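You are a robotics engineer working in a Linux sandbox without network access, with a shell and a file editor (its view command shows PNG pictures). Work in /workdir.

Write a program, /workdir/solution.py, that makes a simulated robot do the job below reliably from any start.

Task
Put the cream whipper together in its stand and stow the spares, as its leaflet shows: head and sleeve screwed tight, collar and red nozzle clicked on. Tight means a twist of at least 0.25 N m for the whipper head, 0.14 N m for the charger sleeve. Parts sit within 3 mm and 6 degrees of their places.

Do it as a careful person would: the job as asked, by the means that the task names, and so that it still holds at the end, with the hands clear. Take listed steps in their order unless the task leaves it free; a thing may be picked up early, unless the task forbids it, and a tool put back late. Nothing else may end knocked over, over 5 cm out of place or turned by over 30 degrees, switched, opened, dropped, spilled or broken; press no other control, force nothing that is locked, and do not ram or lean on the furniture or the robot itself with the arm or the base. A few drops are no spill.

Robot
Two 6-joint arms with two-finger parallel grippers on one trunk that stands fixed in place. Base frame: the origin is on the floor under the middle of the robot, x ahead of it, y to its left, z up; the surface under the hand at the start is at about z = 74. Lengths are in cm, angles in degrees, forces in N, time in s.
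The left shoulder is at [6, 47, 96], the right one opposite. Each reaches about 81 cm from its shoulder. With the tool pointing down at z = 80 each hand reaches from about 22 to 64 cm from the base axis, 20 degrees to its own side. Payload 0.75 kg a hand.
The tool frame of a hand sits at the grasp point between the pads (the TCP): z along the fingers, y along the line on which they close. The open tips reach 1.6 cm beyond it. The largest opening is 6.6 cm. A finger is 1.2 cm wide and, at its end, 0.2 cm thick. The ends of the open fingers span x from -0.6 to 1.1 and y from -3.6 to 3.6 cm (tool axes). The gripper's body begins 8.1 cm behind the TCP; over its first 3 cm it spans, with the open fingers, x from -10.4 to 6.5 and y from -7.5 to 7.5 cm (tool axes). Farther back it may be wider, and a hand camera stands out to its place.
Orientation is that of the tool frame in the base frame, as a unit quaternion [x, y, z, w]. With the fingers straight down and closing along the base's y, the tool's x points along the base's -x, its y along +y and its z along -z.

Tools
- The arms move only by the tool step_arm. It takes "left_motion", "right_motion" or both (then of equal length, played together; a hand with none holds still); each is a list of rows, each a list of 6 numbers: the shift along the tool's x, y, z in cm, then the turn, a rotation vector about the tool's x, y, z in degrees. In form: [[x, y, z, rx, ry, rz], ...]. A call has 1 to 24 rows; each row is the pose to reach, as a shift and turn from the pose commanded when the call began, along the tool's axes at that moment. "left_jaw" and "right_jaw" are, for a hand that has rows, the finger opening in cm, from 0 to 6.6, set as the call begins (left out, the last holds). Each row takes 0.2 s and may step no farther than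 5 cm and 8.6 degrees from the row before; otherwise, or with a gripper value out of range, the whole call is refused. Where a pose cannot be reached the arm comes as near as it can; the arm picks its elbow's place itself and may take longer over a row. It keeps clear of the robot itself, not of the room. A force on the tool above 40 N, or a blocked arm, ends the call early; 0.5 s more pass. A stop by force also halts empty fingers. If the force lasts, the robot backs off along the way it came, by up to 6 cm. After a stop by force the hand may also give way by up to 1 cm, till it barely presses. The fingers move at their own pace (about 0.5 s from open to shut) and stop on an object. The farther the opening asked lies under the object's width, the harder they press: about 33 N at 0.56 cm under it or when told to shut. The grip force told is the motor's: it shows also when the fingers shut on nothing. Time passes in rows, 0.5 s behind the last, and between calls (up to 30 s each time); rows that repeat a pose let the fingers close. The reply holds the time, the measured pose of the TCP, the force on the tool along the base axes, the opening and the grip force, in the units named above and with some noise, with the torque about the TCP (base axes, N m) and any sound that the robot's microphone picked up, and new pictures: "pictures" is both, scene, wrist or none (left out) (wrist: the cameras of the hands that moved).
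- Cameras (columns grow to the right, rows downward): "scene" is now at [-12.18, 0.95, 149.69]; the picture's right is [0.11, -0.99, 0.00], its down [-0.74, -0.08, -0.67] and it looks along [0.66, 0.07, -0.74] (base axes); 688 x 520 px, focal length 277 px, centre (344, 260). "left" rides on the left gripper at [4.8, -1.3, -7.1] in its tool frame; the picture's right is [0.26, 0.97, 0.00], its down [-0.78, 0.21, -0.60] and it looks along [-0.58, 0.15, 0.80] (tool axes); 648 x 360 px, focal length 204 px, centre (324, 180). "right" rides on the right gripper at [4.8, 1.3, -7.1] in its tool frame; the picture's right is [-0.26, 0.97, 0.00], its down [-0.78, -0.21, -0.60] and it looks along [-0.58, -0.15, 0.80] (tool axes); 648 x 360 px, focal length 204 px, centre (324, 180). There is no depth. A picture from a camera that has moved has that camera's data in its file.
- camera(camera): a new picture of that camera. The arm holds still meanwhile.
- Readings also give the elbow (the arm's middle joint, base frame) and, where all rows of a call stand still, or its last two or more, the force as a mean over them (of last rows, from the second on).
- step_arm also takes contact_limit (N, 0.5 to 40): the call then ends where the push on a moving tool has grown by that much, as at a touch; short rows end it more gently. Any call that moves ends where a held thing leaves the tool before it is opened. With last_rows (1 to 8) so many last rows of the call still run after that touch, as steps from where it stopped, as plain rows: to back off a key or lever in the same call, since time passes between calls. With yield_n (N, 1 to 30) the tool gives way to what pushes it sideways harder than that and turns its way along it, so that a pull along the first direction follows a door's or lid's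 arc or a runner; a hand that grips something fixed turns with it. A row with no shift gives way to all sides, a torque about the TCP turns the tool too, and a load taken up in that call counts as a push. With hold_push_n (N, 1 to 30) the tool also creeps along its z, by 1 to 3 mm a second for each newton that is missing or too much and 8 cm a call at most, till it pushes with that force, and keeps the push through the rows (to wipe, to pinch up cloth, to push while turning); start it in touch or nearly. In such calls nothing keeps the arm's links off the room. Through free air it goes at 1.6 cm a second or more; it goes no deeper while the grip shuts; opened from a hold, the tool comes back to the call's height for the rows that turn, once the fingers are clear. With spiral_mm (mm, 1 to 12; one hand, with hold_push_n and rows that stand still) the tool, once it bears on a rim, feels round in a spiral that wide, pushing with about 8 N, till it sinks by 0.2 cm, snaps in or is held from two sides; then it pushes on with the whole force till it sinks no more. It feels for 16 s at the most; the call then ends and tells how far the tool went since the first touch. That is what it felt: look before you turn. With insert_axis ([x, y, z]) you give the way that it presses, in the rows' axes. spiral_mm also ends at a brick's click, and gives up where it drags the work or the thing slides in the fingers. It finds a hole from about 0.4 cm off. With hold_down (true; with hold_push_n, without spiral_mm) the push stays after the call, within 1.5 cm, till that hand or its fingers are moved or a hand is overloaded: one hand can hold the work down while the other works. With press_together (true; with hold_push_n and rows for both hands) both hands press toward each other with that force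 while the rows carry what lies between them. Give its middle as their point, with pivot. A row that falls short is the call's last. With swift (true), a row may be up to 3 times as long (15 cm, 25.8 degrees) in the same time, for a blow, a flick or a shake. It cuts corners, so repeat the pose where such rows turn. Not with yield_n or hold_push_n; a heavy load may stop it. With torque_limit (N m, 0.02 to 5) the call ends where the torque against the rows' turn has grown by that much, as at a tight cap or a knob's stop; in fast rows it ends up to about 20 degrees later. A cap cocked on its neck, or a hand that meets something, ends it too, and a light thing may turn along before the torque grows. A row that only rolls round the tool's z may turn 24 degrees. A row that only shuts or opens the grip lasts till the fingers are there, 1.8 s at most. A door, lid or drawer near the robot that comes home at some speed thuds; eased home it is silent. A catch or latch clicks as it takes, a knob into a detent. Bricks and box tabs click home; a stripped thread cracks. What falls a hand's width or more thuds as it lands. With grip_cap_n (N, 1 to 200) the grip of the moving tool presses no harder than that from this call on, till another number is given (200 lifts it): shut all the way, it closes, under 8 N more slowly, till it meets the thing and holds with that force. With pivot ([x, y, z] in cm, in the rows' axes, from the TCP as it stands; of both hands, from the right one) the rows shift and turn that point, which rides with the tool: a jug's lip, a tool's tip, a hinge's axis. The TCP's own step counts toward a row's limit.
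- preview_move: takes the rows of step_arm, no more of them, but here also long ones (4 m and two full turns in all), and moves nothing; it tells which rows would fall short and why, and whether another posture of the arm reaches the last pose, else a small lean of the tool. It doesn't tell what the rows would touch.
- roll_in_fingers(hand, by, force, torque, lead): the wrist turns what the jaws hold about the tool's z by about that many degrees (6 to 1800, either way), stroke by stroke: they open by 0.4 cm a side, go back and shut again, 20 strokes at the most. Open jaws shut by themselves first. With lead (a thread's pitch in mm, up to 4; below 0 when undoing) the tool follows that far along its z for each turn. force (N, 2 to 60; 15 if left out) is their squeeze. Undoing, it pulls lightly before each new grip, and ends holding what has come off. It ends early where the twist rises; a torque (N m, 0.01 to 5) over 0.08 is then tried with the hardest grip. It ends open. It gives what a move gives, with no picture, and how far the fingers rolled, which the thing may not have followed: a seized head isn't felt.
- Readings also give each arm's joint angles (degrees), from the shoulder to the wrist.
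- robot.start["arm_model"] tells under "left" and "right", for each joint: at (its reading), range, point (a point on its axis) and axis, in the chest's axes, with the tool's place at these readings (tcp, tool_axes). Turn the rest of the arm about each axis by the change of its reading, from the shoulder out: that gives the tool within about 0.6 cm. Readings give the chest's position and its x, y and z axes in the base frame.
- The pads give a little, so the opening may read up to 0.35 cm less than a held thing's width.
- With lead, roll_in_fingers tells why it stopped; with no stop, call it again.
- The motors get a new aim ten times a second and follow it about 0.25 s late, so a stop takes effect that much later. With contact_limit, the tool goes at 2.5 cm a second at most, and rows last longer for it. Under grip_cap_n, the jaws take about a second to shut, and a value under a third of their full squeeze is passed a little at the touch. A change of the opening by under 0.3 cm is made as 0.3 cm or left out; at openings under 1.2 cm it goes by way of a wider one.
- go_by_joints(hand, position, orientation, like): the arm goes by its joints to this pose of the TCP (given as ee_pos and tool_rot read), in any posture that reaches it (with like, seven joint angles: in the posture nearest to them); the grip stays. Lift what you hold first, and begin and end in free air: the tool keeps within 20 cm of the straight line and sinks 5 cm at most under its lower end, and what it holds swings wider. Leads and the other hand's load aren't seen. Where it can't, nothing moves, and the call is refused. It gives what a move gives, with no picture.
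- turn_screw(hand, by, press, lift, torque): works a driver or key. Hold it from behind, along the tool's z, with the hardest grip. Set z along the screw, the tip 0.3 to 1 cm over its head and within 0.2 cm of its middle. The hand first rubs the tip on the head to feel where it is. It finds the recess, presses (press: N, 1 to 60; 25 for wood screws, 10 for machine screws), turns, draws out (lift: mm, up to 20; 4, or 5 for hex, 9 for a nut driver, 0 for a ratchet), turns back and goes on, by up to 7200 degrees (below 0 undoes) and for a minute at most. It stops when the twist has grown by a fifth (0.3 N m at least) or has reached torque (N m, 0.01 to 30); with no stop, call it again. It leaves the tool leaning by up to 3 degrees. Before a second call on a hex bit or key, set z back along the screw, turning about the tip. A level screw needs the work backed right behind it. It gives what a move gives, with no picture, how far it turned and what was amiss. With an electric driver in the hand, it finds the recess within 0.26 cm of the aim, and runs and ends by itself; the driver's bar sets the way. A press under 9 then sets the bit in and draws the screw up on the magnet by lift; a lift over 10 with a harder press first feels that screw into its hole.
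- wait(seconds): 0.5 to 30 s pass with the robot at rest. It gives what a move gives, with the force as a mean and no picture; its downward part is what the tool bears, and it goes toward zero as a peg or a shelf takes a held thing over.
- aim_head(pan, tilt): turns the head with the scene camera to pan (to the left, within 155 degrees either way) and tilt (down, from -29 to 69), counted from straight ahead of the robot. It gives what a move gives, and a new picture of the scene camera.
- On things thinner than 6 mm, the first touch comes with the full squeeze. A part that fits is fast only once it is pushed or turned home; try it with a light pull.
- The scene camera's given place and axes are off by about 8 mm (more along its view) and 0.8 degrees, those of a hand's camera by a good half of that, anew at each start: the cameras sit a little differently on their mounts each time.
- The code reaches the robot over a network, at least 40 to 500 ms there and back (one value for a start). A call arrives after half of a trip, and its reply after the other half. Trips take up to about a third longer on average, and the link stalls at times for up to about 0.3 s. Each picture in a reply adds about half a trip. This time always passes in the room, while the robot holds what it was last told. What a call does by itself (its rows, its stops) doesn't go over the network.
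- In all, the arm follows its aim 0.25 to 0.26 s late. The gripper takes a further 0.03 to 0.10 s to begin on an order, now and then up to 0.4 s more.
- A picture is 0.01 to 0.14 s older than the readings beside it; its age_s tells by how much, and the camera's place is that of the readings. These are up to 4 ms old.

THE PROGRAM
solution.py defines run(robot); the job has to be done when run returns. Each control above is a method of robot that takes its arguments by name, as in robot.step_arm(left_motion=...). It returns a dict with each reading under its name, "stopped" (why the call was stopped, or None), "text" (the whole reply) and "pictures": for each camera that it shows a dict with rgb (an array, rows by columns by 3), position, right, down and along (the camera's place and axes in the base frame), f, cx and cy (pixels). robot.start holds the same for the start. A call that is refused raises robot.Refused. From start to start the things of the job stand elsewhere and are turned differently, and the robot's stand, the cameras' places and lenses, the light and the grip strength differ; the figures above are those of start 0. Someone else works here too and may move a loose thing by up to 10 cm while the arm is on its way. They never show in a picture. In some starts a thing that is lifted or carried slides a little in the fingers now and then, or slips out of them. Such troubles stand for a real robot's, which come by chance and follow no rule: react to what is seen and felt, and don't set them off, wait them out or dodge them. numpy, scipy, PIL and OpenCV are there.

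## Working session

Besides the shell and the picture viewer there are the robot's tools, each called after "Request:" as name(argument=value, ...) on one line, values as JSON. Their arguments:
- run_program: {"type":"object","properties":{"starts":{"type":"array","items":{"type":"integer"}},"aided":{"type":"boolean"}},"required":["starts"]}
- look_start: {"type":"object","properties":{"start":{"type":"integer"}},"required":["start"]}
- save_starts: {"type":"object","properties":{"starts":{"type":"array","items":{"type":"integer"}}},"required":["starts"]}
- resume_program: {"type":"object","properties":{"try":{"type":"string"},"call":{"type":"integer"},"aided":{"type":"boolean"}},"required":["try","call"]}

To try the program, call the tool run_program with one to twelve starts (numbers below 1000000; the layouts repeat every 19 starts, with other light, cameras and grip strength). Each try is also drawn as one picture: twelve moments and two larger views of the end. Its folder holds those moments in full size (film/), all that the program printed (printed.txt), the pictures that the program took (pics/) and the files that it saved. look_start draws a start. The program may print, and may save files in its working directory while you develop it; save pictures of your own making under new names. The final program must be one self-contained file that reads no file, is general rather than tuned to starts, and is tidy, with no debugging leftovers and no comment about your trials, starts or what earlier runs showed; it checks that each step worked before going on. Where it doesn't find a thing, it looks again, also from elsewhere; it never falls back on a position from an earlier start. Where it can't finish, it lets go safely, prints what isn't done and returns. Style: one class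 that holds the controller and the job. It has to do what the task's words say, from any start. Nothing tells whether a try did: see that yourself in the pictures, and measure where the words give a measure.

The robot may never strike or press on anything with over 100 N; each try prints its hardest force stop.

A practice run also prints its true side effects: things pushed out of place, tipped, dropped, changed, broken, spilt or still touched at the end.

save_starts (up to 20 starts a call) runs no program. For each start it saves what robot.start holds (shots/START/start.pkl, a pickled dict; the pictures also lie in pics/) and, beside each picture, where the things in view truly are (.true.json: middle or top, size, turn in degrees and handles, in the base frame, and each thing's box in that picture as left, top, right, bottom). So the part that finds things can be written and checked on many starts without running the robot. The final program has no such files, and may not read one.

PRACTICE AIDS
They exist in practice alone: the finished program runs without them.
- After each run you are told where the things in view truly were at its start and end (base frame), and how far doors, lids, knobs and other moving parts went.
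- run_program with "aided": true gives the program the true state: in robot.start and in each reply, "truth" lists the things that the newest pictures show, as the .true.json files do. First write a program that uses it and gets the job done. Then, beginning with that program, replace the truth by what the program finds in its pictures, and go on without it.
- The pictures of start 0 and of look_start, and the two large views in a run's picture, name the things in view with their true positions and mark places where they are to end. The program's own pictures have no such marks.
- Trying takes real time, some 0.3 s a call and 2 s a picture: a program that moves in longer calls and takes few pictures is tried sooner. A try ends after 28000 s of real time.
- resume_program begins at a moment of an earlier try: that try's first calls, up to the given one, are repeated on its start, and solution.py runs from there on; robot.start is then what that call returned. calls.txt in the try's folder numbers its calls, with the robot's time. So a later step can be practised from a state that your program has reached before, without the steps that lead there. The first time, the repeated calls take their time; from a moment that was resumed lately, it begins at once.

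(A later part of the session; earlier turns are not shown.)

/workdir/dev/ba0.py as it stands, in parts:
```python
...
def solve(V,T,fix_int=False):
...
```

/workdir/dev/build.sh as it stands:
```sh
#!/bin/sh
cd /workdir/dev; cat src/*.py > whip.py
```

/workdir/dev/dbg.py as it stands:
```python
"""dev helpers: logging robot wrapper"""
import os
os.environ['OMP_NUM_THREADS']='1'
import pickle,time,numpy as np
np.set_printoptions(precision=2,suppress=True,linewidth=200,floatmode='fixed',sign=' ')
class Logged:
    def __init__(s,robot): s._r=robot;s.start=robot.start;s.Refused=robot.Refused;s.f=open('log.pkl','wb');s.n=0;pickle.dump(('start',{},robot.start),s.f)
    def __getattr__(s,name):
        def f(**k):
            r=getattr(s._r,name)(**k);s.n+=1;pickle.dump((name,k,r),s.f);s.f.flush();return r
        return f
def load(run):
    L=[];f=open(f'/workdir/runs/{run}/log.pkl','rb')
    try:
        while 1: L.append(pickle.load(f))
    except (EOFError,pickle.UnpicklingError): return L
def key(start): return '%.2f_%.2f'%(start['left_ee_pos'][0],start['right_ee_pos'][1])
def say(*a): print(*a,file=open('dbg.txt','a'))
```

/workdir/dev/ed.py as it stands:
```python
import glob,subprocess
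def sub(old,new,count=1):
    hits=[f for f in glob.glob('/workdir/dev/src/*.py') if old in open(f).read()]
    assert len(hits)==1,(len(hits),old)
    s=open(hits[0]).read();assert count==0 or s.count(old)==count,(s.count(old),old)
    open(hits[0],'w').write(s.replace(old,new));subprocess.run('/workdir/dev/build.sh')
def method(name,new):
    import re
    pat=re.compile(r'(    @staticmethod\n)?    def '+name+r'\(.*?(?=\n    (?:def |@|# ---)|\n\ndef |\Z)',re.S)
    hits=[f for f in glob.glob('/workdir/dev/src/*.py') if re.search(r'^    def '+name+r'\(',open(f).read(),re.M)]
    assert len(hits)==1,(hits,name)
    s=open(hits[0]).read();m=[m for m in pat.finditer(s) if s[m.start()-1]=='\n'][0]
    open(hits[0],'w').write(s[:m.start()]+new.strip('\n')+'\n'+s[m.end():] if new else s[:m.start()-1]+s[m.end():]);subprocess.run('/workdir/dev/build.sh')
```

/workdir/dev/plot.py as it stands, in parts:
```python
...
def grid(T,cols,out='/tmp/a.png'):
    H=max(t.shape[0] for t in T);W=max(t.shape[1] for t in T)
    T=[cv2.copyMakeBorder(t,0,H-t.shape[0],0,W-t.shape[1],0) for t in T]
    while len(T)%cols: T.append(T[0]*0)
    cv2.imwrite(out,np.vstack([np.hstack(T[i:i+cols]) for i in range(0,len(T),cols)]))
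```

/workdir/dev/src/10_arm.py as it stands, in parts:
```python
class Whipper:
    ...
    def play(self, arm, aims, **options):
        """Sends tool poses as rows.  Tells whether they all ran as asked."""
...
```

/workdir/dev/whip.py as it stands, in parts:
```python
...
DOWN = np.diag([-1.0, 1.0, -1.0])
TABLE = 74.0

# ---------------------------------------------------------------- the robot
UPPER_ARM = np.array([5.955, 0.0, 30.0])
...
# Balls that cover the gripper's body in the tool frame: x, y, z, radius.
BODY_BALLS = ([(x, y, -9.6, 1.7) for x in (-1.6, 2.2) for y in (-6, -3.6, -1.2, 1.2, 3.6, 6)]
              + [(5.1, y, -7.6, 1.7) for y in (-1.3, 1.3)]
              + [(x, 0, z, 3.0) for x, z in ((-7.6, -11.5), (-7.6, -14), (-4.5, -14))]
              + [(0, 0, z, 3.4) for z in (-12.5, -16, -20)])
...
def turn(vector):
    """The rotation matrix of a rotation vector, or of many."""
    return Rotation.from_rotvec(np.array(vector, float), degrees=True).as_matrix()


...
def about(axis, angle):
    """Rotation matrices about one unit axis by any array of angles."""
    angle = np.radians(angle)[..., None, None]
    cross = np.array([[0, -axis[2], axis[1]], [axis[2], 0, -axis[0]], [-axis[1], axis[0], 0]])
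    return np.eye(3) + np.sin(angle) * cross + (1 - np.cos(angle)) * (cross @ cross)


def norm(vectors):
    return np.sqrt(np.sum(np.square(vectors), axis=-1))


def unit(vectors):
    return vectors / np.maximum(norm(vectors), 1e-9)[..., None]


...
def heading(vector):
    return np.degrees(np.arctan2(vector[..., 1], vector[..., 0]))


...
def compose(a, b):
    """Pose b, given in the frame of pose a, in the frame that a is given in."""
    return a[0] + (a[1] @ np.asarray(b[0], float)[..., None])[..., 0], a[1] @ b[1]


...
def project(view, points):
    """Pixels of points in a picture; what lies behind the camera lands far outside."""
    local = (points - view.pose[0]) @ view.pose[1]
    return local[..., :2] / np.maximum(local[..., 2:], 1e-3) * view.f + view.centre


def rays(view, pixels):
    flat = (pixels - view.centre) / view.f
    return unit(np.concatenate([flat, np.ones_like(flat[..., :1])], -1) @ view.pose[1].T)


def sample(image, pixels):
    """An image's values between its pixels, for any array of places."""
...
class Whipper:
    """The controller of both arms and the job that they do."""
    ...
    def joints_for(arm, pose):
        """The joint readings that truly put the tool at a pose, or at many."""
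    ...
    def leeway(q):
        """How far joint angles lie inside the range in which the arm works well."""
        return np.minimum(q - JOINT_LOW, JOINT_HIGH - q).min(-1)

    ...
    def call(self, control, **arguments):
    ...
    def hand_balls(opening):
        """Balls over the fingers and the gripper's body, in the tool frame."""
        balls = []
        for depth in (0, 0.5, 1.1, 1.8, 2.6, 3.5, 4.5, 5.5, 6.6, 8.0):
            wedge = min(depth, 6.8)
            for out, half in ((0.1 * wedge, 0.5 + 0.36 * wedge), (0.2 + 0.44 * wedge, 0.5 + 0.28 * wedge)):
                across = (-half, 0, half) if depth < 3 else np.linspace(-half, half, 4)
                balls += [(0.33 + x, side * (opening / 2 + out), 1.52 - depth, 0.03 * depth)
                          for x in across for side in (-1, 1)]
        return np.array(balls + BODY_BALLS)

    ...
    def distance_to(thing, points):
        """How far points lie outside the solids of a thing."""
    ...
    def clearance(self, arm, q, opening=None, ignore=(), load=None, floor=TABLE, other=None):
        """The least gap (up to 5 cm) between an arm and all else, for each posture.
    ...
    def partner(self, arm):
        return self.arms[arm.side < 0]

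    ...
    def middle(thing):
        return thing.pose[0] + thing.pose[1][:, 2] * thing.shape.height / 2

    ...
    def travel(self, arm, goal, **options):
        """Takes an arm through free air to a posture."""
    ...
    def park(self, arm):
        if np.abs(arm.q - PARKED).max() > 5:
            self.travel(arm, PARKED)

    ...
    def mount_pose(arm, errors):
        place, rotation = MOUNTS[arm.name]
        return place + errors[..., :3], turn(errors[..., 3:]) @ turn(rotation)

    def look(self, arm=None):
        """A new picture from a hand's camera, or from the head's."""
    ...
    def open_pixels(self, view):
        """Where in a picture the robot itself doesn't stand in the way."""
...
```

View /tmp/a.png

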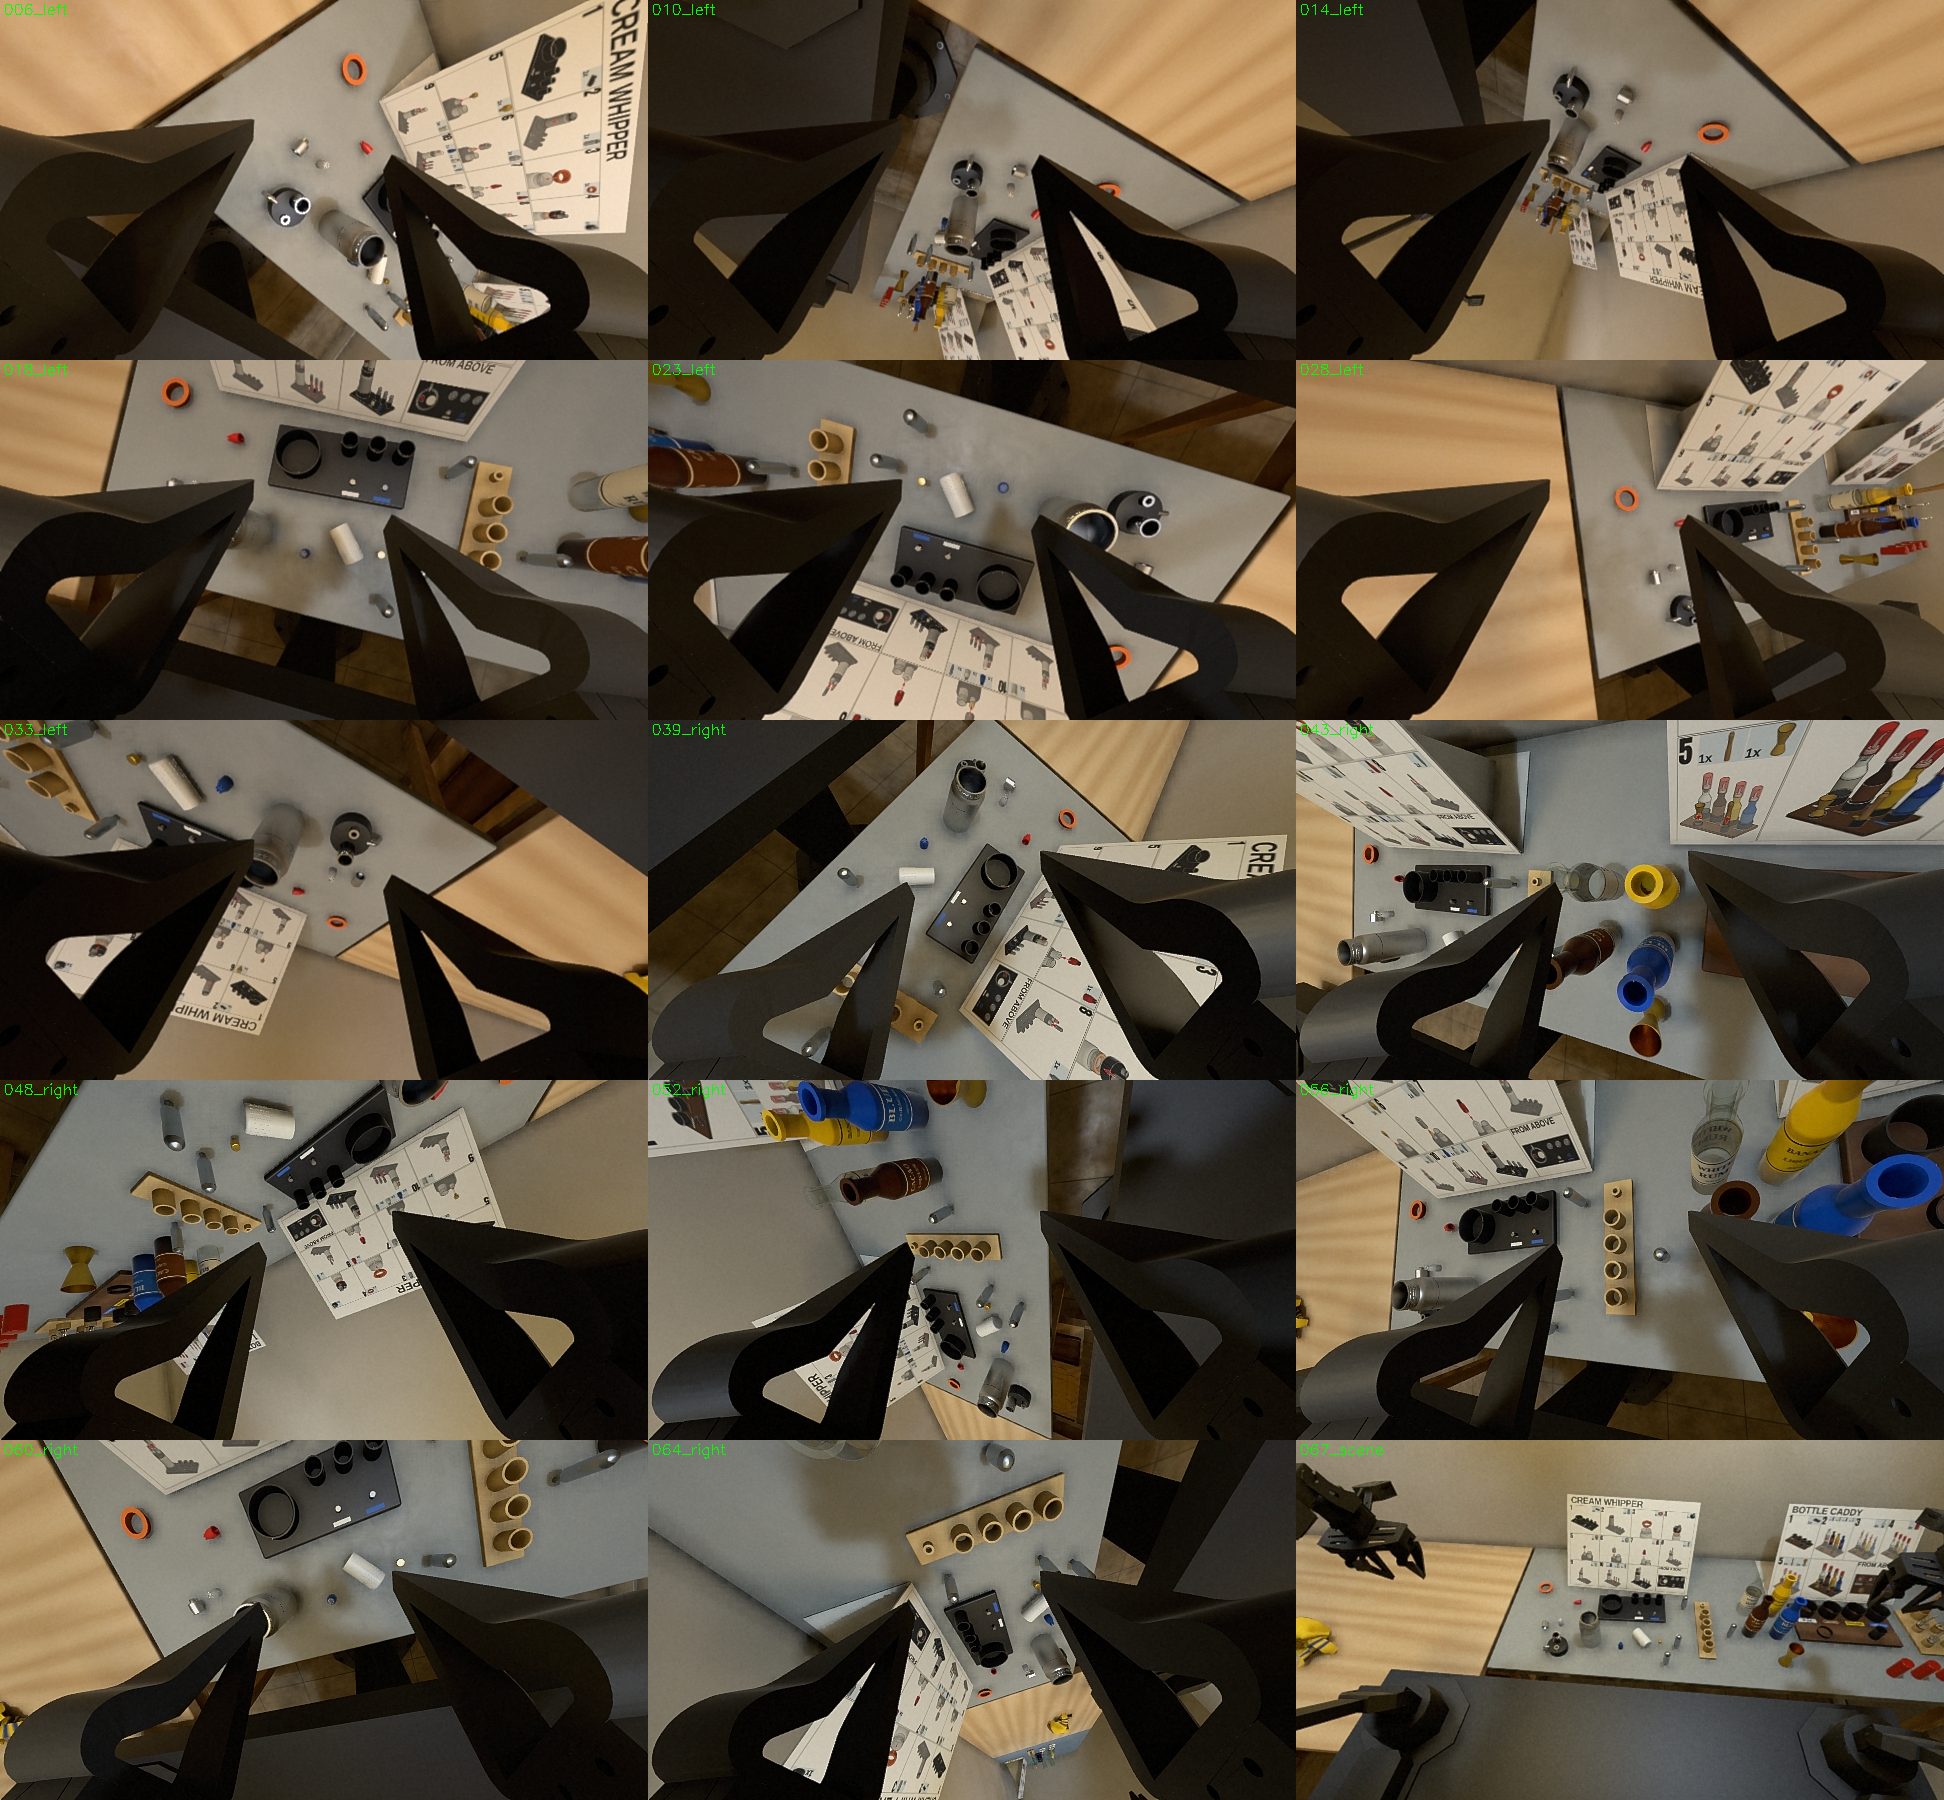

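```bash
cd /workdir && ./py - <<'E'
from ed import *
sub('''BODY_BALLS = ([(x, y, -9.6, 1.7) for x in (-1.6, 2.2) for y in (-6, -3.6, -1.2, 1.2, 3.6, 6)]
              + [(5.1, y, -7.6, 1.7) for y in (-1.3, 1.3)]
              + [(x, 0, z, 3.0) for x, z in ((-7.6, -11.5), (-7.6, -14), (-4.5, -14))]''',
'''BODY_BALLS = ([(x, y, -9.5, 1.7) for x in (-1.7, 2.3) for y in (-6.3, -3.8, -1.3, 1.3, 3.8, 6.3)]
              + [(5.1, y, -7.6, 1.7) for y in (-1.3, 1.3)]
              + [(x, y, z, 2.3) for x, z in ((-7.2, -11.6), (-9.7, -11.2), (-4.8, -14)) for y in (-1, 1)]''')
sub('''        for depth in (0, 0.5, 1.1, 1.8, 2.6, 3.5, 4.5, 5.5, 6.6, 8.0):
            wedge = min(depth, 6.8)
            for out, half in ((0.1 * wedge, 0.5 + 0.36 * wedge), (0.2 + 0.44 * wedge, 0.5 + 0.28 * wedge)):
                across = (-half, 0, half) if depth < 3 else np.linspace(-half, half, 4)''',
'''        for depth in (0, 0.5, 1.1, 1.8, 2.6, 3.5, 4.5, 5.5, 6.6, 8.0):
            wedge = min(depth, 6.8)
            for out, half in ((0.1 * wedge, 0.5 + 0.34 * wedge), (0.2 + 0.44 * wedge, 0.5 + 0.24 * wedge)):
                across = (-half, 0, half) if depth < 3 else np.linspace(-half, half, 4)''')
E
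cat > dev/lab.py <<'E'
"""dev harness: cached calibration + things from truth"""
from dbg import *
from whip import *
import json
def box(kind,c,size,yaw=0,round_=False):
    sx,sy,sz=size
    sol=(0,0,0,sz,0,0,sx/2) if round_ else (0,0,0,sz,sx/2,sy/2,0)
    return Record(kind=kind,pose=(np.array([c[0],c[1],c[2]-sz/2]),about(Z,yaw)),shape=Record(height=sz,span=sx/2,bound=norm(np.array(size))/2,solids=[sol]))
def slab(x0,x1,y0,y1,top): return box('unknown',[(x0+x1)/2,(y0+y1)/2,(TABLE+top)/2],[x1-x0,y1-y0,top-TABLE])
def number(): return int(os.getcwd().split('start')[-1].split('_')[0])
def truth_of(s):
    th={}
    for c in ['scene','left','right']:
        for t in json.load(open(f'/workdir/shots/{s%19}/pics/000_{c}.true.json'))['things']: th[(t['name'],tuple(t['centre']))]=t
    return list(th.values())
def cached(w,s=None):
    arms,hm=pickle.load(open('/workdir/dev/cal/arms_%d.pkl'%(number() if s is None else s),'rb'))
    for a,b in zip(w.arms,arms): a.offset,a.mount=b.offset,b.mount
    w.head_mount=hm
def rough(w,s):
    w.things=[]
    for t in truth_of(s):
        size=t['size']
        if t['tilt']>45: w.things.append(box(t['name'],t['centre'],[size[2]+1,size[2]+1,size[0]],0,True))
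        else: w.things.append(box(t['name'],t['centre'],size,t['yaw'],abs(size[0]-size[1])<.1))
def viewpoint(w,arm,target,dist,el,az=None,margin=1.3,n=3000,ignore=()):
    R=Rotation.random(n*6,random_state=1).as_matrix();R=R[R[:,2,2]<0.1]
    m=w.mount_pose(arm,arm.mount);d=m[1]@unit(np.array([0,-.25,1]))
    sight=R@d;e=np.degrees(np.arcsin(-sight[:,2]));cost=np.abs(e-el)
    if az is not None: cost=np.hypot(cost,0.5*np.cos(np.radians(el))*((heading(-sight)-az+180)%360-180))
    q=w.joints_for(arm,(target-R@(m[0]+dist*d),R))
    cost=cost+0.03*np.abs(q-arm.q).max(1)+1e3*(w.leeway(q)<2)
    o=np.argsort(cost)[:600];o=o[cost[o]<1e3]
    for c in np.array_split(o,12):
        if not len(c): continue
        ok=w.clearance(arm,q[c])>margin
        pts=target-sight[c][:,None]*np.linspace(1,dist,12)[:,None]
        for t in w.things:
            if not any(t is i for i in ignore): ok&=w.distance_to(t,pts).min(1)>0.7
        if ok.any(): return q[c[ok][0]],cost[c[ok][0]]
    return None,1e3
E
mkdir -p dev/cal && ./py - <<'E'
from lab import *
a=pickle.load(open('/workdir/dev/cal_1.pkl','rb'));pickle.dump(a[:2],open('/workdir/dev/cal/arms_1.pkl','wb'))
E
cat > solution.py <<'E'
import sys;sys.path.insert(0,'/workdir/dev')
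from lab import *
def run(robot):
    w=Whipper(Logged(robot));cached(w);rough(w,1)
    parts=list(w.things)
    w.things+=[slab(20,90,-90,-33,90.5)]+[slab(58+1.15*i,90,-18,25,76+2*i) for i in range(14)]
    L,R=w.arms;V=[]
    for arm in (L,R):
        w.park(w.partner(arm))
        for t in parts:
            c=w.middle(t)
            if (c[1]>10)!=(arm is L) or 'bottle' in t.kind or ('cream' in t.kind and c[0]>35): continue
            jobs=[(c,11+max(t.shape.bound-1.6,0)*.9,el,az) for el,az in ((88,None),(50,0),(50,120),(30,-120),(25,60),(25,-30))]
            if 'stand' in t.kind: jobs=[(c+[0,dy,-1],14,el,az) for dy in (6,-5) for el,az in ((88,None),(40,180),(45,-90),(45,90))]
            if 'block' in t.kind: jobs=jobs[::2]
            for c,d,el,az in jobs:
                q,cost=viewpoint(w,arm,c,d,el,az,ignore=[t])
                say(t.kind,el,az,cost)
                if q is None: continue
                try: w.travel(arm,q)
                except RuntimeError as e: say(e);continue
                w.call('wait',seconds=.5);v=w.look(arm);v.kind=t.kind;v.target=c;V.append(v)
    pickle.dump(V,open('/workdir/dev/close_1.pkl','wb'))
E
```

```text
(no output)
```

Request:
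run_program(starts=[1], aided=true)

```text
start 1: the program ran to its end; ended at 483 s after 211 calls; force stops 0; side effects: none; picture: runs/010_start1/film.png
truly, at the start (base frame, cm): whipper stand middle [50.0, 1.5, 76.3], turned -88.0 degrees; whipper flask middle [36.7, 13.1, 79.7], turned -156.0 degrees; neck seal middle [57.1, 32.2, 74.5], turned 169.0 degrees; valve pin middle [37.5, -7.9, 74.8], turned -145.0 degrees; white nozzle middle [42.1, 23.7, 75.1], turned -76.0 degrees; blue nozzle middle [35.0, 3.9, 75.1], turned 137.0 degrees; cream charger middle [36.3, -12.8, 77.2], turned -53.0 degrees; cream charger middle [52.0, -15.6, 77.2], turned 58.0 degrees; cream charger middle [41.7, -29.3, 77.2], turned 159.0 degrees; cream charger middle [30.3, -9.4, 77.2], turned 18.0 degrees; whipper head middle [32.9, 23.5, 76.6], turned 10.0 degrees; valve collar middle [41.1, 28.4, 75.0], turned 26.0 degrees; red nozzle middle [51.3, 19.8, 74.8], turned 93.0 degrees; charger sleeve middle [37.9, -2.3, 75.5], turned 39.0 degrees; charger block middle [44.0, -22.0, 76.0], turned -90.0 degrees; cacao liqueur bottle middle [44.0, -36.0, 82.0], turned -90.0 degrees
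truly, at the end (base frame, cm): whipper stand middle [50.0, 1.5, 76.3], turned -88.0 degrees; whipper flask middle [36.7, 13.1, 79.7], turned -156.0 degrees; neck seal middle [57.1, 32.2, 74.5], turned 169.0 degrees; valve pin middle [37.5, -7.9, 74.8], turned -145.0 degrees; white nozzle middle [42.1, 23.7, 75.1], turned -76.0 degrees; blue nozzle middle [35.0, 3.9, 75.1], turned 137.0 degrees; cream charger middle [36.3, -12.8, 77.2], turned -53.0 degrees; cream charger middle [52.0, -15.6, 77.2], turned 58.0 degrees; cream charger middle [41.7, -29.3, 77.2], turned 159.0 degrees; cream charger middle [30.3, -9.4, 77.2], turned 18.0 degrees; whipper head middle [32.9, 23.5, 76.6], turned 10.0 degrees; valve collar middle [41.1, 28.4, 75.0], turned 26.0 degrees; red nozzle middle [51.3, 19.8, 74.8], turned 93.0 degrees; charger sleeve middle [37.9, -2.3, 75.5], turned 39.0 degrees; charger block middle [44.0, -22.0, 76.0], turned -90.0 degrees; cacao liqueur bottle middle [44.0, -36.0, 82.0], turned -90.0 degrees
```

```bash
cd /workdir && cat >> dev/lab.py <<'E'
def upright(v,target,half,size=300,up=Z):
    """a virtual view centred on target, with up upward"""
    a=unit(target-v.pose[0]);r=unit(np.cross(a,up)) if abs(a@up)<.97 else unit(np.cross(a,X));R=np.column_stack([r,np.cross(a,r),a])
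    n=Record(pose=(v.pose[0],R),f=size/2/half*norm(target-v.pose[0]),centre=np.array([size/2-.5]*2))
    g=np.stack(np.meshgrid(np.arange(size),np.arange(size)),-1)
    n.rgb=cv2.remap(v.rgb,project(v,v.pose[0]+rays(n,g)).astype(np.float32),None,cv2.INTER_CUBIC);n.im=n.rgb[...,::-1].copy()
    return n
def dots(n,P,col=(0,255,0),r=1):
    for p in project(n,np.reshape(P,(-1,3))):
        if np.abs(p).max()<5000: cv2.circle(n.im,(int(round(p[0]*8)),int(round(p[1]*8))),int(r*8),col,-1,cv2.LINE_AA,3)
def label(im,s,y=12): cv2.putText(im,str(s),(2,y),0,.4,(0,255,255),1,cv2.LINE_AA);return im
E
./py - <<'E'
from lab import *
from plot import *
V=pickle.load(open('dev/close_1.pkl','rb'));T={t['name']:t for t in truth_of(1)}
print(len(V))
I=[label(upright(v,v.target,min(7,max(T[v.kind]['size'])*.7),240).im,i) for i,v in enumerate(V)]
grid(I[:36],6);grid(I[36:],6,'/tmp/b.png')
E
```

```text
57
```

View /tmp/a.png

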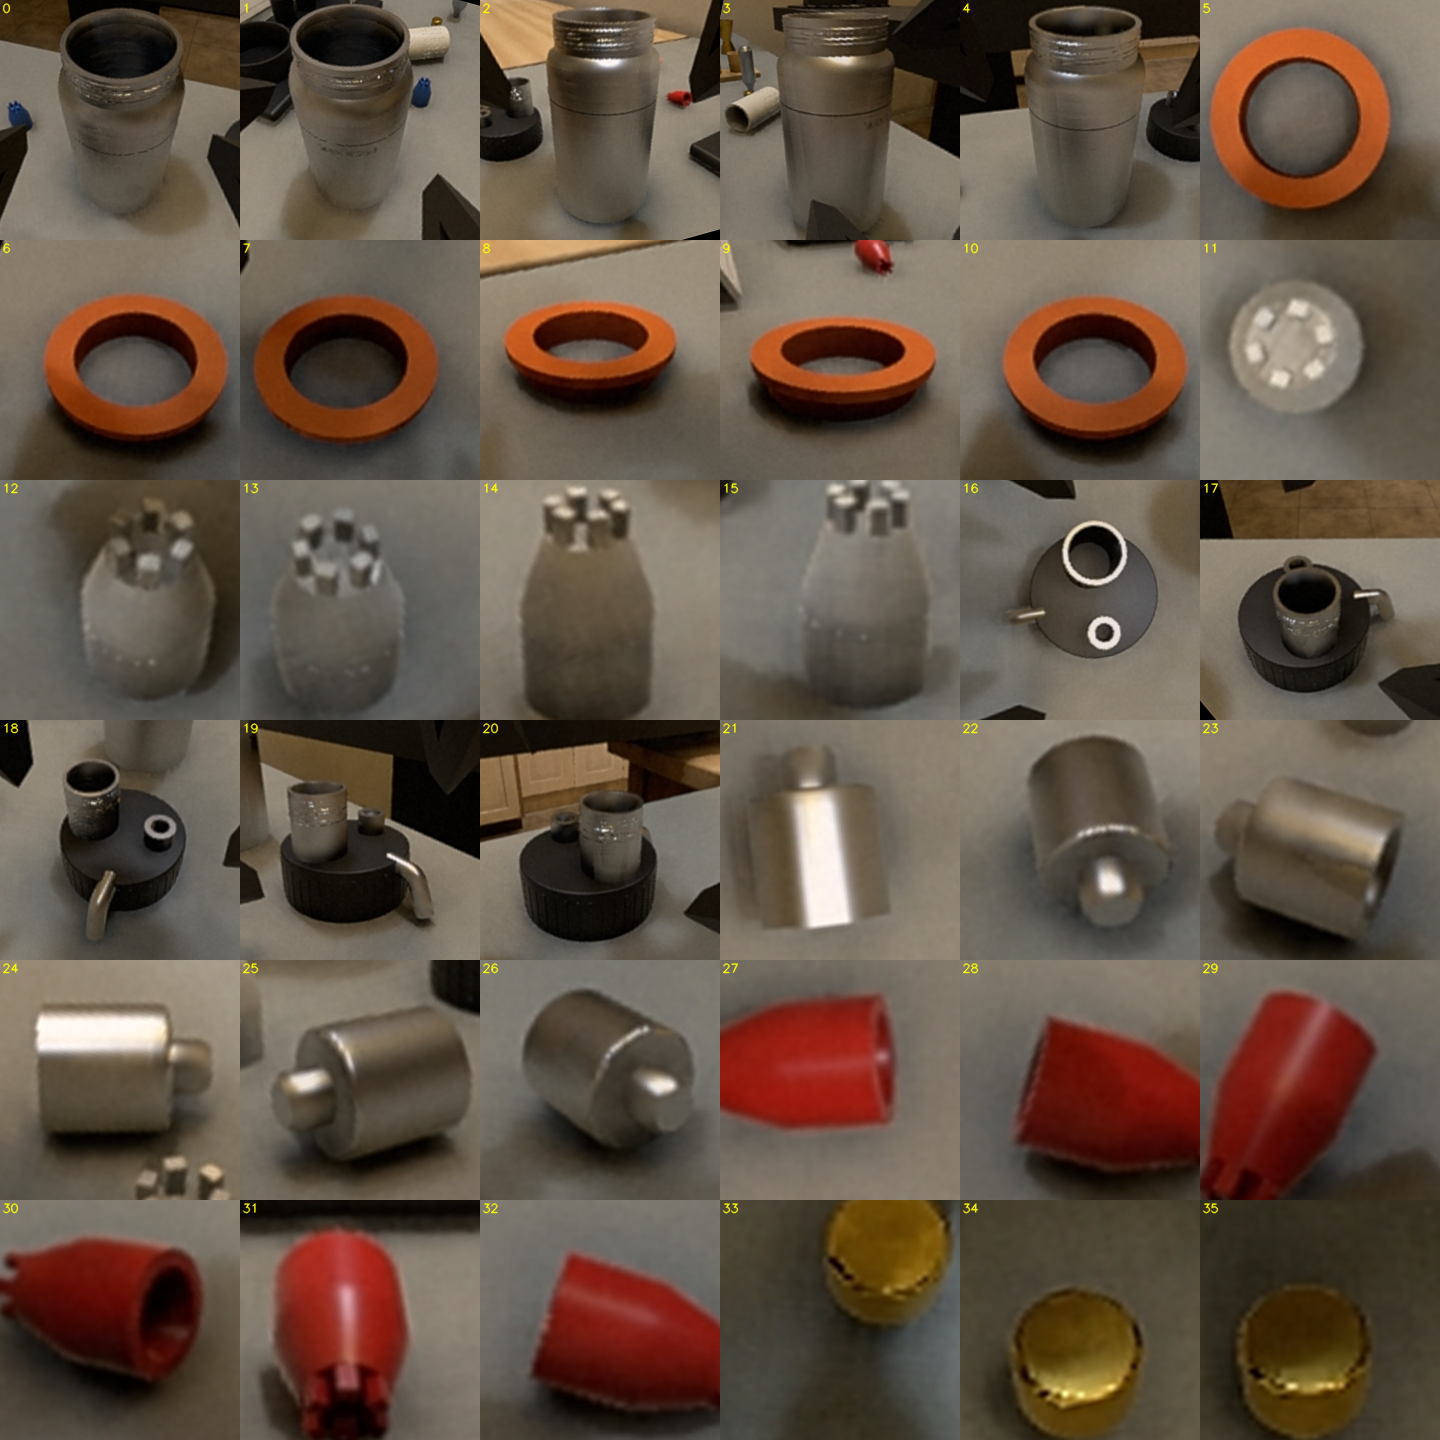

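View /tmp/b.png

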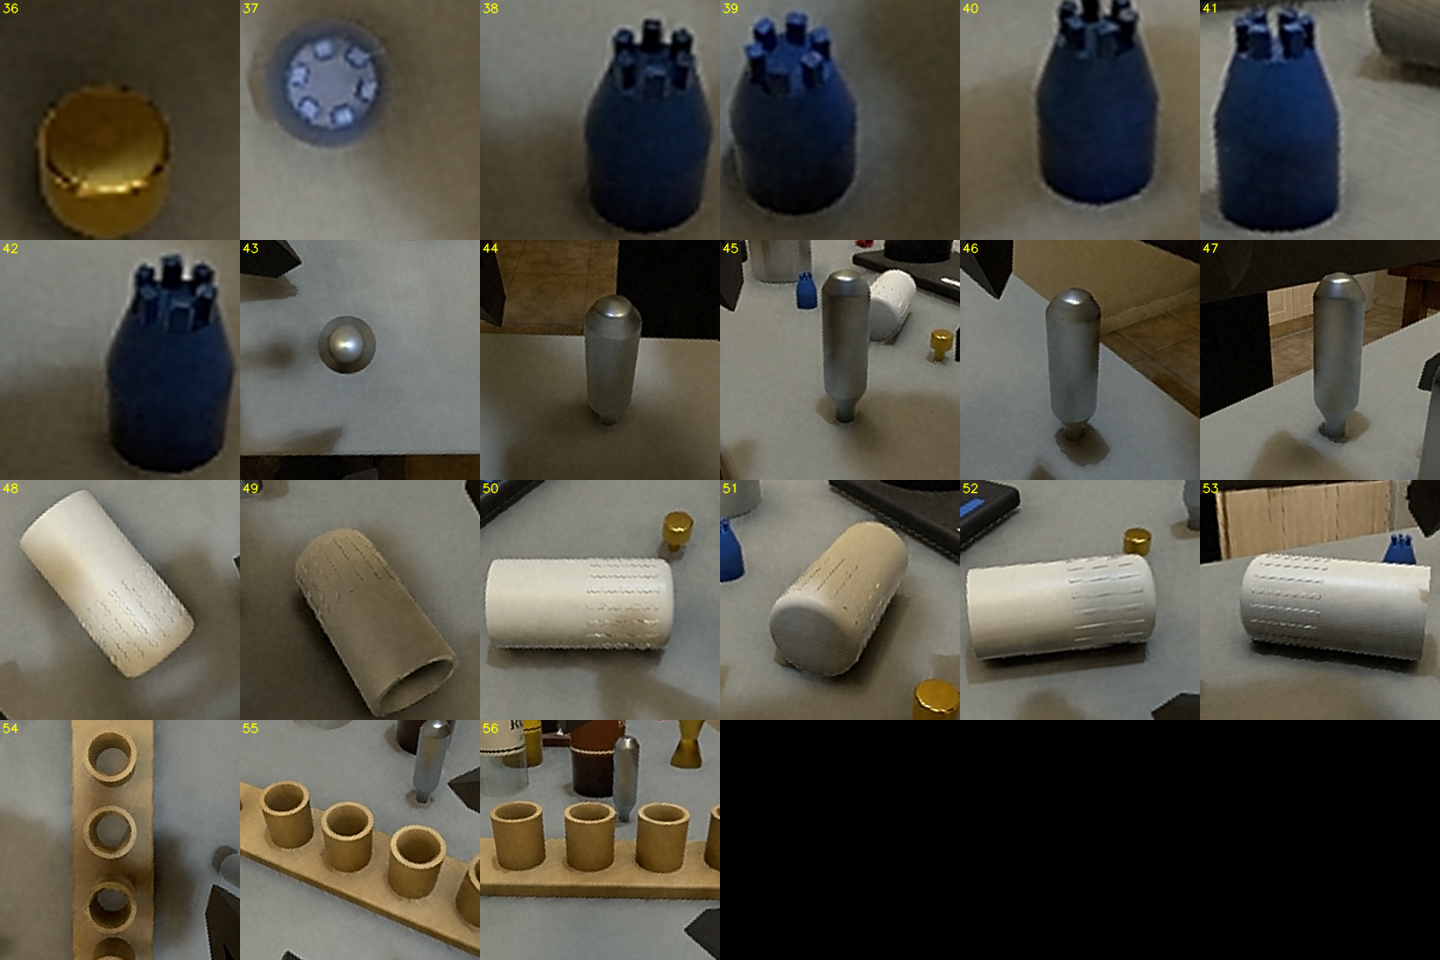

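```bash
cd /workdir && grep -n stand runs/010_start1/dbg.txt | head -4; grep -c "no free" runs/010_start1/dbg.txt; grep -v "^[a-z ]* [0-9]" runs/010_start1/dbg.txt | sort | uniq -c
cat > dev/src/07_shapes.py <<'E'


def lathe(*outline, bore=0.0, mouths="", at=(0, 0)):
    """A turned piece: its outline by (z, radius) from the foot up, and the ends at which a bore opens."""
    z, r = np.array([(outline[0][0], 0), *outline, (outline[-1][0], 0)], float).T
    return Record(z=z, r=r, bore=bore, mouths=mouths, at=np.array([*at, 0.0]),
                  top=np.array([*at, z[-1]]), bound=np.hypot(r.max(), np.ptp(z) / 2))


def shape_of(*pieces, plate=None, extra=(), **traits):
    """A shape of turned pieces, maybe on a plate (half length, half width, height), with its edges worked out.

    rims are points on fixed edges: place, tangent, and the normals of both faces.  flanks are
    rings (axis point, radius, outward and upward part of the normal) that an outline may touch."""
    rims, flanks, solids = [], [], list(extra)
    for piece in pieces:
        z, r = piece.z, piece.r
        normals = unit(np.column_stack([np.diff(z), -np.diff(r)]))
        rings = [(z[k], r[k], normals[k - 1], normals[k]) for k in range(1, len(z) - 1)]
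        rings += [(z[end], piece.bore, normals[end], (-1, 0))
                  for end, mouth in ((0, "foot"), (-1, "top")) if mouth in piece.mouths]
        spacing = 0.1 + 0.07 * piece.bound
        for height, radius, *faces in rings:
            for out in about(Z, np.linspace(0, 360, int(6.3 * radius / spacing) + 4, endpoint=False)) @ X:
                rims.append([piece.at + radius * out + height * Z, np.cross(Z, out),
                             *(face[0] * out + face[1] * Z for face in faces)])
        for k in np.flatnonzero(np.diff(z) > 0):
            count = int((z[k + 1] - z[k]) / spacing + 0.7)
            flanks += [(*piece.at[:2], z[k] + share * (z[k + 1] - z[k]), r[k] + share * (r[k + 1] - r[k]), *normals[k])
                       for share in (np.arange(count) + 0.5) / count]
            solids.append((*piece.at[:2], z[k], z[k + 1], 0, 0, max(r[k:k + 2])))
    if plate:
        solids.append((0, 0, 0, plate[2], *plate[:2], 0))
        for out, height in product((X, Y, -X, -Y), (0, plate[2])):
            along = np.cross(Z, out)
            rims += [[(out + share * along) * plate + height * Z, along, out, Z if height else -Z]
                     for share in np.linspace(-0.9, 0.9, int(3 * abs(along @ plate)))]
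    height = max(solid[3] for solid in solids)
    span = max(np.hypot(abs(x) + half_x, abs(y) + half_y) + radius for x, y, _, _, half_x, half_y, radius in solids)
    return Record(pieces=pieces, rims=np.array(rims), flanks=np.array(flanks), solids=solids, height=height,
                  span=span, bound=np.hypot(span, height / 2), **traits)
E
cat > dev/src/40_vision.py <<'E'

    # ------------------------------------------------------------ fitting shapes to pictures
    @staticmethod
    def hidden_by(thing, points, eye):
        """Which points a thing's turned pieces hide from an eye."""
        start = (points - thing.pose[0]) @ thing.pose[1]
        way = unit(eye - points) @ thing.pose[1]
        hidden = np.zeros(len(points), bool)
        for piece in thing.shape.pieces:
            offset = piece.at + Z * (piece.z[0] + piece.z[-1]) / 2 - start
            nearest = np.clip((offset * way).sum(1), 0, norm(eye - points))
            depth = piece.bound ** 2 - norm(offset - nearest[:, None] * way) ** 2
            near = (depth > 0) & ~hidden
            if near.any():
                half = np.sqrt(depth[near])
                steps = np.geomspace(np.maximum(nearest[near] - half, 0.1), nearest[near] + half + 0.1, 16)
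                passed = start[near] - piece.at + steps[..., None] * way[near]
                hidden[near] = (norm(passed[..., :2]) < np.interp(passed[..., 2], piece.z, piece.r) - 0.02).any(0)
        return hidden

    def contour(self, thing, eye):
        """Points and tangents along the edges of a thing that show from an eye."""
        shape, (place, rotation) = thing.shape, thing.pose
        local = (eye - place) @ rotation
        facing = np.einsum("nkj,nj->nk", shape.rims[:, 2:], local - shape.rims[:, 0]) > 0
        sharp = (shape.rims[:, 2] * shape.rims[:, 3]).sum(1) < 0.5
        edges = [shape.rims[np.where(sharp, facing.any(1), facing[:, 0] != facing[:, 1]), :2]]
        sight = local - shape.flanks[:, :3]
        radius, outward, upward = shape.flanks[:, 3:].T[..., None]
        cosine = (radius - upward / outward * sight[:, 2:]) / np.maximum(norm(sight[:, :2]), 1e-6)[:, None]
        toward = unit(sight * [1, 1, 0])
        for side in (-1, 1):
            out = cosine * toward + side * np.sqrt(np.maximum(1 - cosine ** 2, 0)) * toward[:, [1, 0, 2]] * [-1, 1, 0]
            edges.append(np.stack([shape.flanks[:, :3] + radius * out, outward * Z - upward * out],
                                  1)[np.abs(cosine[:, 0]) < 0.95])
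        edges = np.concatenate(edges) @ rotation.T
        edges = edges[~self.hidden_by(thing, place + edges[:, 0], eye)]
        return place + edges[:, 0], edges[:, 1]

    def prepare(self, view):
        """Adds to a picture its slopes of tone, the run of its edges, and where the robot isn't in the way."""
        tone = cv2.GaussianBlur(np.log(view.rgb.astype(np.float32) + 40), (0, 0), 0.7)
        view.slopes = [cv2.Scharr(tone, -1, *way, scale=1 / 32) for way in ((1, 0), (0, 1))]
        uu, vv, uv = (cv2.GaussianBlur(np.einsum("ijk,ijk->ij", view.slopes[a], view.slopes[b]) / 3, (0, 0), 0.6)
                      for a, b in ((0, 0), (1, 1), (0, 1)))
        view.open = self.open_pixels(view)
        view.grain = np.dstack([uu - vv, 2 * uv]) * (view.open / (uu + vv + FAINT ** 2))[..., None]
        return view

    def shows(self, view, points, but=()):
        """Which points nothing hides in a picture."""
        pixels = project(view, points)
        shown = (np.abs(pixels - view.centre) < view.centre - 2).all(1) & (sample(view.open, pixels) > 0)
        for thing in self.things:
            if shown.any() and not any(thing is exempt for exempt in but):
                shown[shown] = ~self.hidden_by(thing, points[shown], view.pose[0])
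        return shown

    def edges_in(self, view, thing):
        """A thing's edges in a picture: points, pixels and normals."""
        points, tangents = self.contour(thing, view.pose[0])
        shown = self.shows(view, points, [thing])
        pixels = project(view, points[shown])
        along = project(view, points[shown] + 0.01 * tangents[shown]) - pixels
        return points[shown], pixels, unit(along[:, ::-1] * [-1, 1])

    @staticmethod
    def crossings(view, pixels, normals, reach):
        """Where along each normal a picture has edges that run the right way, and how clear each is."""
        steps = np.arange(-reach, reach + 0.1, 0.75)
        du, dv = (sample(slope, pixels[:, None] + normals[:, None] * steps[:, None]) for slope in view.slopes)
        nu, nv = normals.T[..., None, None]
        across, along = np.mean((du * nu + dv * nv) ** 2, 2), np.mean((du * nv - dv * nu) ** 2, 2)
        height = np.sqrt(across)
        before, at, after = height[:, :-2], height[:, 1:-1], height[:, 2:]
        places = steps[1:-1] + 0.375 * (before - after) / np.minimum(before - 2 * at + after, -1e-9)
        clear = across / (cv2.dilate(across, np.ones((1, 9), np.uint8)) + 6 * along + FAINT ** 2)
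        is_peak = (at > before) & (at >= after)
        return np.where(is_peak, places, 0), np.where(is_peak, clear[:, 1:-1], 0)

    def fit(self, thing, views, spread, reach=3.0, play=0.5):
        """Moves a thing until its edges lie on those in the pictures.  Returns the share that does.

        spread tells how far it may be off: shifts along, and turns about, the base axes."""
        spread = np.concatenate([np.maximum(spread, 1e-4), np.full(2 * len(views), play)])
        moved, matched = np.zeros(len(spread)), np.zeros(1)
        for blurs in ((reach, reach, 0.7 * reach), (0.7 * reach, 0.5 * reach, 1.0, 1.0), (0.8, 0.7, 0.7, 0.7)):
            middle, slopes, places, weights = self.middle(thing), [], [], []
            for i, view in enumerate(views):
                points, pixels, normals = self.edges_in(view, thing)
                if len(points) < 4:
                    continue
                by_shift = ((project(view, points + 1e-3 * np.eye(3)[:, None]) - pixels) * normals).sum(2).T * 1e3
                slope = np.zeros((len(points), len(spread)))
                slope[:, :6] = np.hstack([by_shift, np.radians(np.cross(points - middle, by_shift))])
                slope[:, 6 + 2 * i:8 + 2 * i] = normals
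                found = self.crossings(view, pixels + moved[6 + 2 * i:8 + 2 * i], normals, 2 * blurs[0] + 3)
                for kept, new in zip((slopes, places, weights), (slope, *found)):
                    kept.append(new)
            if not slopes:
                return 0.0
            slope, places, weights = np.vstack(slopes), np.vstack(places), np.vstack(weights)
            change = np.zeros(len(spread))
            for blur in blurs:
                odds = weights * np.exp(-0.5 * ((places - (slope @ change)[:, None]) / blur) ** 2)
                matched = odds.max(1)
                odds /= (odds.sum(1, keepdims=True) + 0.25) * (2 * blur) ** 2
                firmness = (slope.T * odds.sum(1)) @ slope + np.diag(spread ** -2.0)
                change = np.linalg.solve(firmness, slope.T @ (odds * places).sum(1) - moved / spread ** 2)
            moved += change
            thing.pose = compose((middle + change[:3], turn(change[3:6])), (thing.pose[0] - middle, thing.pose[1]))
        thing.doubt = np.sqrt(np.diag(np.linalg.inv(firmness))[:6])
        thing.play = moved[6:].reshape(-1, 2)
        return matched.mean()
E
./py - <<'E'
from ed import *
sub('TABLE = 74.0\n','TABLE = 74.0\nFAINT = 0.012\n')
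E
cat > dev/prof.py <<'E'
from lab import *
from plot import *
P=dict(
flask=(lambda a:shape_of(lathe((0,a[0]),(a[1]*.35,a[0]*.3+a[2]*.7),(a[1],a[2]),(a[3],a[2]),(a[4],a[5]),(a[6],a[7]),(a[8],a[7]),bore=a[9],mouths='top')),[2.5,.6,3,8.5,9.1,2.85,9.6,2.5,11.5,2.2]),
seal=(lambda a:shape_of(lathe((0,a[0]),(a[1],a[5]),(a[1],a[2]),(a[3],a[2]),bore=a[4],mouths='top foot')),[2.1,.8,2.5,1.1,1.65,2.1]),
nozzle=(lambda a:shape_of(lathe((0,a[0]),(a[1],a[0]),(a[2],a[3]),(a[4],a[3]),bore=a[5],mouths='foot')),[.85,1.1,2.2,.52,2.6,.6]),
collar=(lambda a:shape_of(lathe((0,a[0]),(a[1],a[0]),(a[1],a[2]),(a[3]-.15,a[2]),(a[3],a[2]-.12),bore=a[4],mouths='foot')),[1.05,2.1,.45,2.8,.8]),
pin=(lambda a:shape_of(lathe((0,a[0]),(a[1],a[0]),(a[1],a[2]),(a[3],a[2]))),[.3,.9,.6,1.7]),
charger=(lambda a:shape_of(lathe((0,a[0]),(a[1],a[0]),(a[2],a[3]),(a[4],a[3]),(a[5],a[6]),(a[7],.15))),[.42,.8,1.5,.9,5.8,6.3,.55,6.5]),
sleeve=(lambda a:shape_of(lathe((0,a[0]),(a[1],a[0]),(a[2],a[3]),bore=a[4],mouths='foot')),[1.55,5.7,6,1.3,1.3]),
head=(lambda a:shape_of(lathe((0,a[0]),(a[1],a[0])),lathe((a[1],a[2]),(a[3],a[2]),bore=a[4],mouths='top',at=(a[5],0)),lathe((a[1],a[6]),(a[7],a[6]),bore=a[8],mouths='top',at=(a[9],0))),[3,2.4,1.2,5.2,.98,-1.55,.7,3.2,.38,1.7]),
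)
def kind(name): return [k for k in P if name.split()[-1]==k][0]
def from_truth(t,shape):
    R=about(Z,t['yaw'])@about(Y,t['tilt']);return Record(kind=t['name'],shape=shape,pose=(np.array(t['centre'])-R[:,2]*t['size'][2]/2,R))
def offline(s=1):
    w=Whipper(Record(start=pickle.load(open(f'/workdir/shots/{s%19}/start.pkl','rb'))));cached(w,s);return w
def grain_search(w,t,V,r=1.2,step=.08):
    g=np.arange(-r,r+.01,step);D=np.array([(x,y,0) for x in g for y in g]);S=0
    for v in V:
        p,px,n=w.edges_in(v,t)
        S=S+(sample(v.grain,project(v,p+D[:,None]))*np.stack([n[:,0]**2-n[:,1]**2,2*n[:,0]*n[:,1]],1)).sum((1,2))/max(len(p),1)/len(V)
    t.pose=(t.pose[0]+D[S.argmax()],t.pose[1]);return S.max()
def show(w,t,v,size=240,half=None,c=None):
    n=upright(v,w.middle(t) if c is None else c,half or t.shape.bound*1.15,size);dots(n,w.edges_in(v,t)[0],r=.7);return n.im
E
./py - <<'E'
from prof import *
w=offline();V=pickle.load(open('dev/close_1.pkl','rb'));I=[];out=[]
for t in truth_of(1):
    vs=[w.prepare(v) for v in V if v.kind==t['name'] and norm(v.target-t['centre'])<1]
    if not vs or 'block' in t['name']: continue
    f,a=P[kind(t['name'])];best=None
    for dy in ((0,90,180,270) if t['tilt'] or 'head' in t['name'] else (0,)):
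        th=from_truth(dict(t,yaw=t['yaw']+dy),f(a));s=grain_search(w,th,vs,1.5 if 'head' in t['name'] else 1.1)
        if best is None or s>best[0]: best=s,dy,th
    th=best[2];t0=time.time();m=w.fit(th,vs,[1,1,.3,.01,.01,10 if t['tilt'] or 'head' in t['name'] else .01])
    print(t['name'],vs[0].arm.name,t['centre'],'%.2f'%best[0],best[1],'%.2f'%m,th.pose[0]+th.pose[1][:,2]*t['size'][2]/2-t['centre'],th.play.std(0),'%.2f'%(time.time()-t0))
    I+=[show(w,th,v) for v in (vs[1],vs[-2])];out.append((t,th))
pickle.dump(out,open('/tmp/fit1.pkl','wb'))
grid(I,5)
E
```

```text
38:whipper stand 88 None 1000.0
39:whipper stand 40 180 1000.0
40:whipper stand 45 -90 1000.0
41:whipper stand 45 90 1000.0
0
      1 the left arm is held up on its way
      1 the right arm is held up on its way
whipper flask left [36.7, 13.1, 79.7] 0.71 0 0.44 [ 0.35  0.22 -0.00] [ 0.28  0.38] 0.02
neck seal left [57.1, 32.2, 74.5] 0.92 0 0.70 [ 0.06  0.54  0.07] [ 0.31  0.16] 0.02
valve pin right [37.5, -7.9, 74.8] 0.76 0 0.48 [ 0.52  0.43 -0.07] [ 0.10  0.17] 0.01
white nozzle left [42.1, 23.7, 75.1] 0.55 0 0.45 [ 0.15  0.30 -0.03] [ 0.21  0.25] 0.01
blue nozzle right [35.0, 3.9, 75.1] 0.63 0 0.49 [ 0.46  0.44 -0.21] [ 0.14  0.22] 0.01
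cream charger right [30.3, -9.4, 77.2] 0.76 0 0.62 [ 0.52  0.43 -0.03] [ 0.07  0.24] 0.01
whipper head left [32.9, 23.5, 76.6] 0.74 180 0.45 [ 0.25 -0.75 -0.03] [ 0.32  0.21] 0.03
valve collar left [41.1, 28.4, 75.0] 0.29 0 0.39 [ 0.10  0.32  0.03] [ 0.15  0.17] 0.02
red nozzle left [51.3, 19.8, 74.8] 0.71 0 0.46 [ 0.23  0.49 -0.10] [ 0.13  0.13] 0.01
charger sleeve right [37.9, -2.3, 75.5] 0.76 180 0.68 [ 0.47  0.41 -0.12] [ 0.36  0.16] 0.02
```

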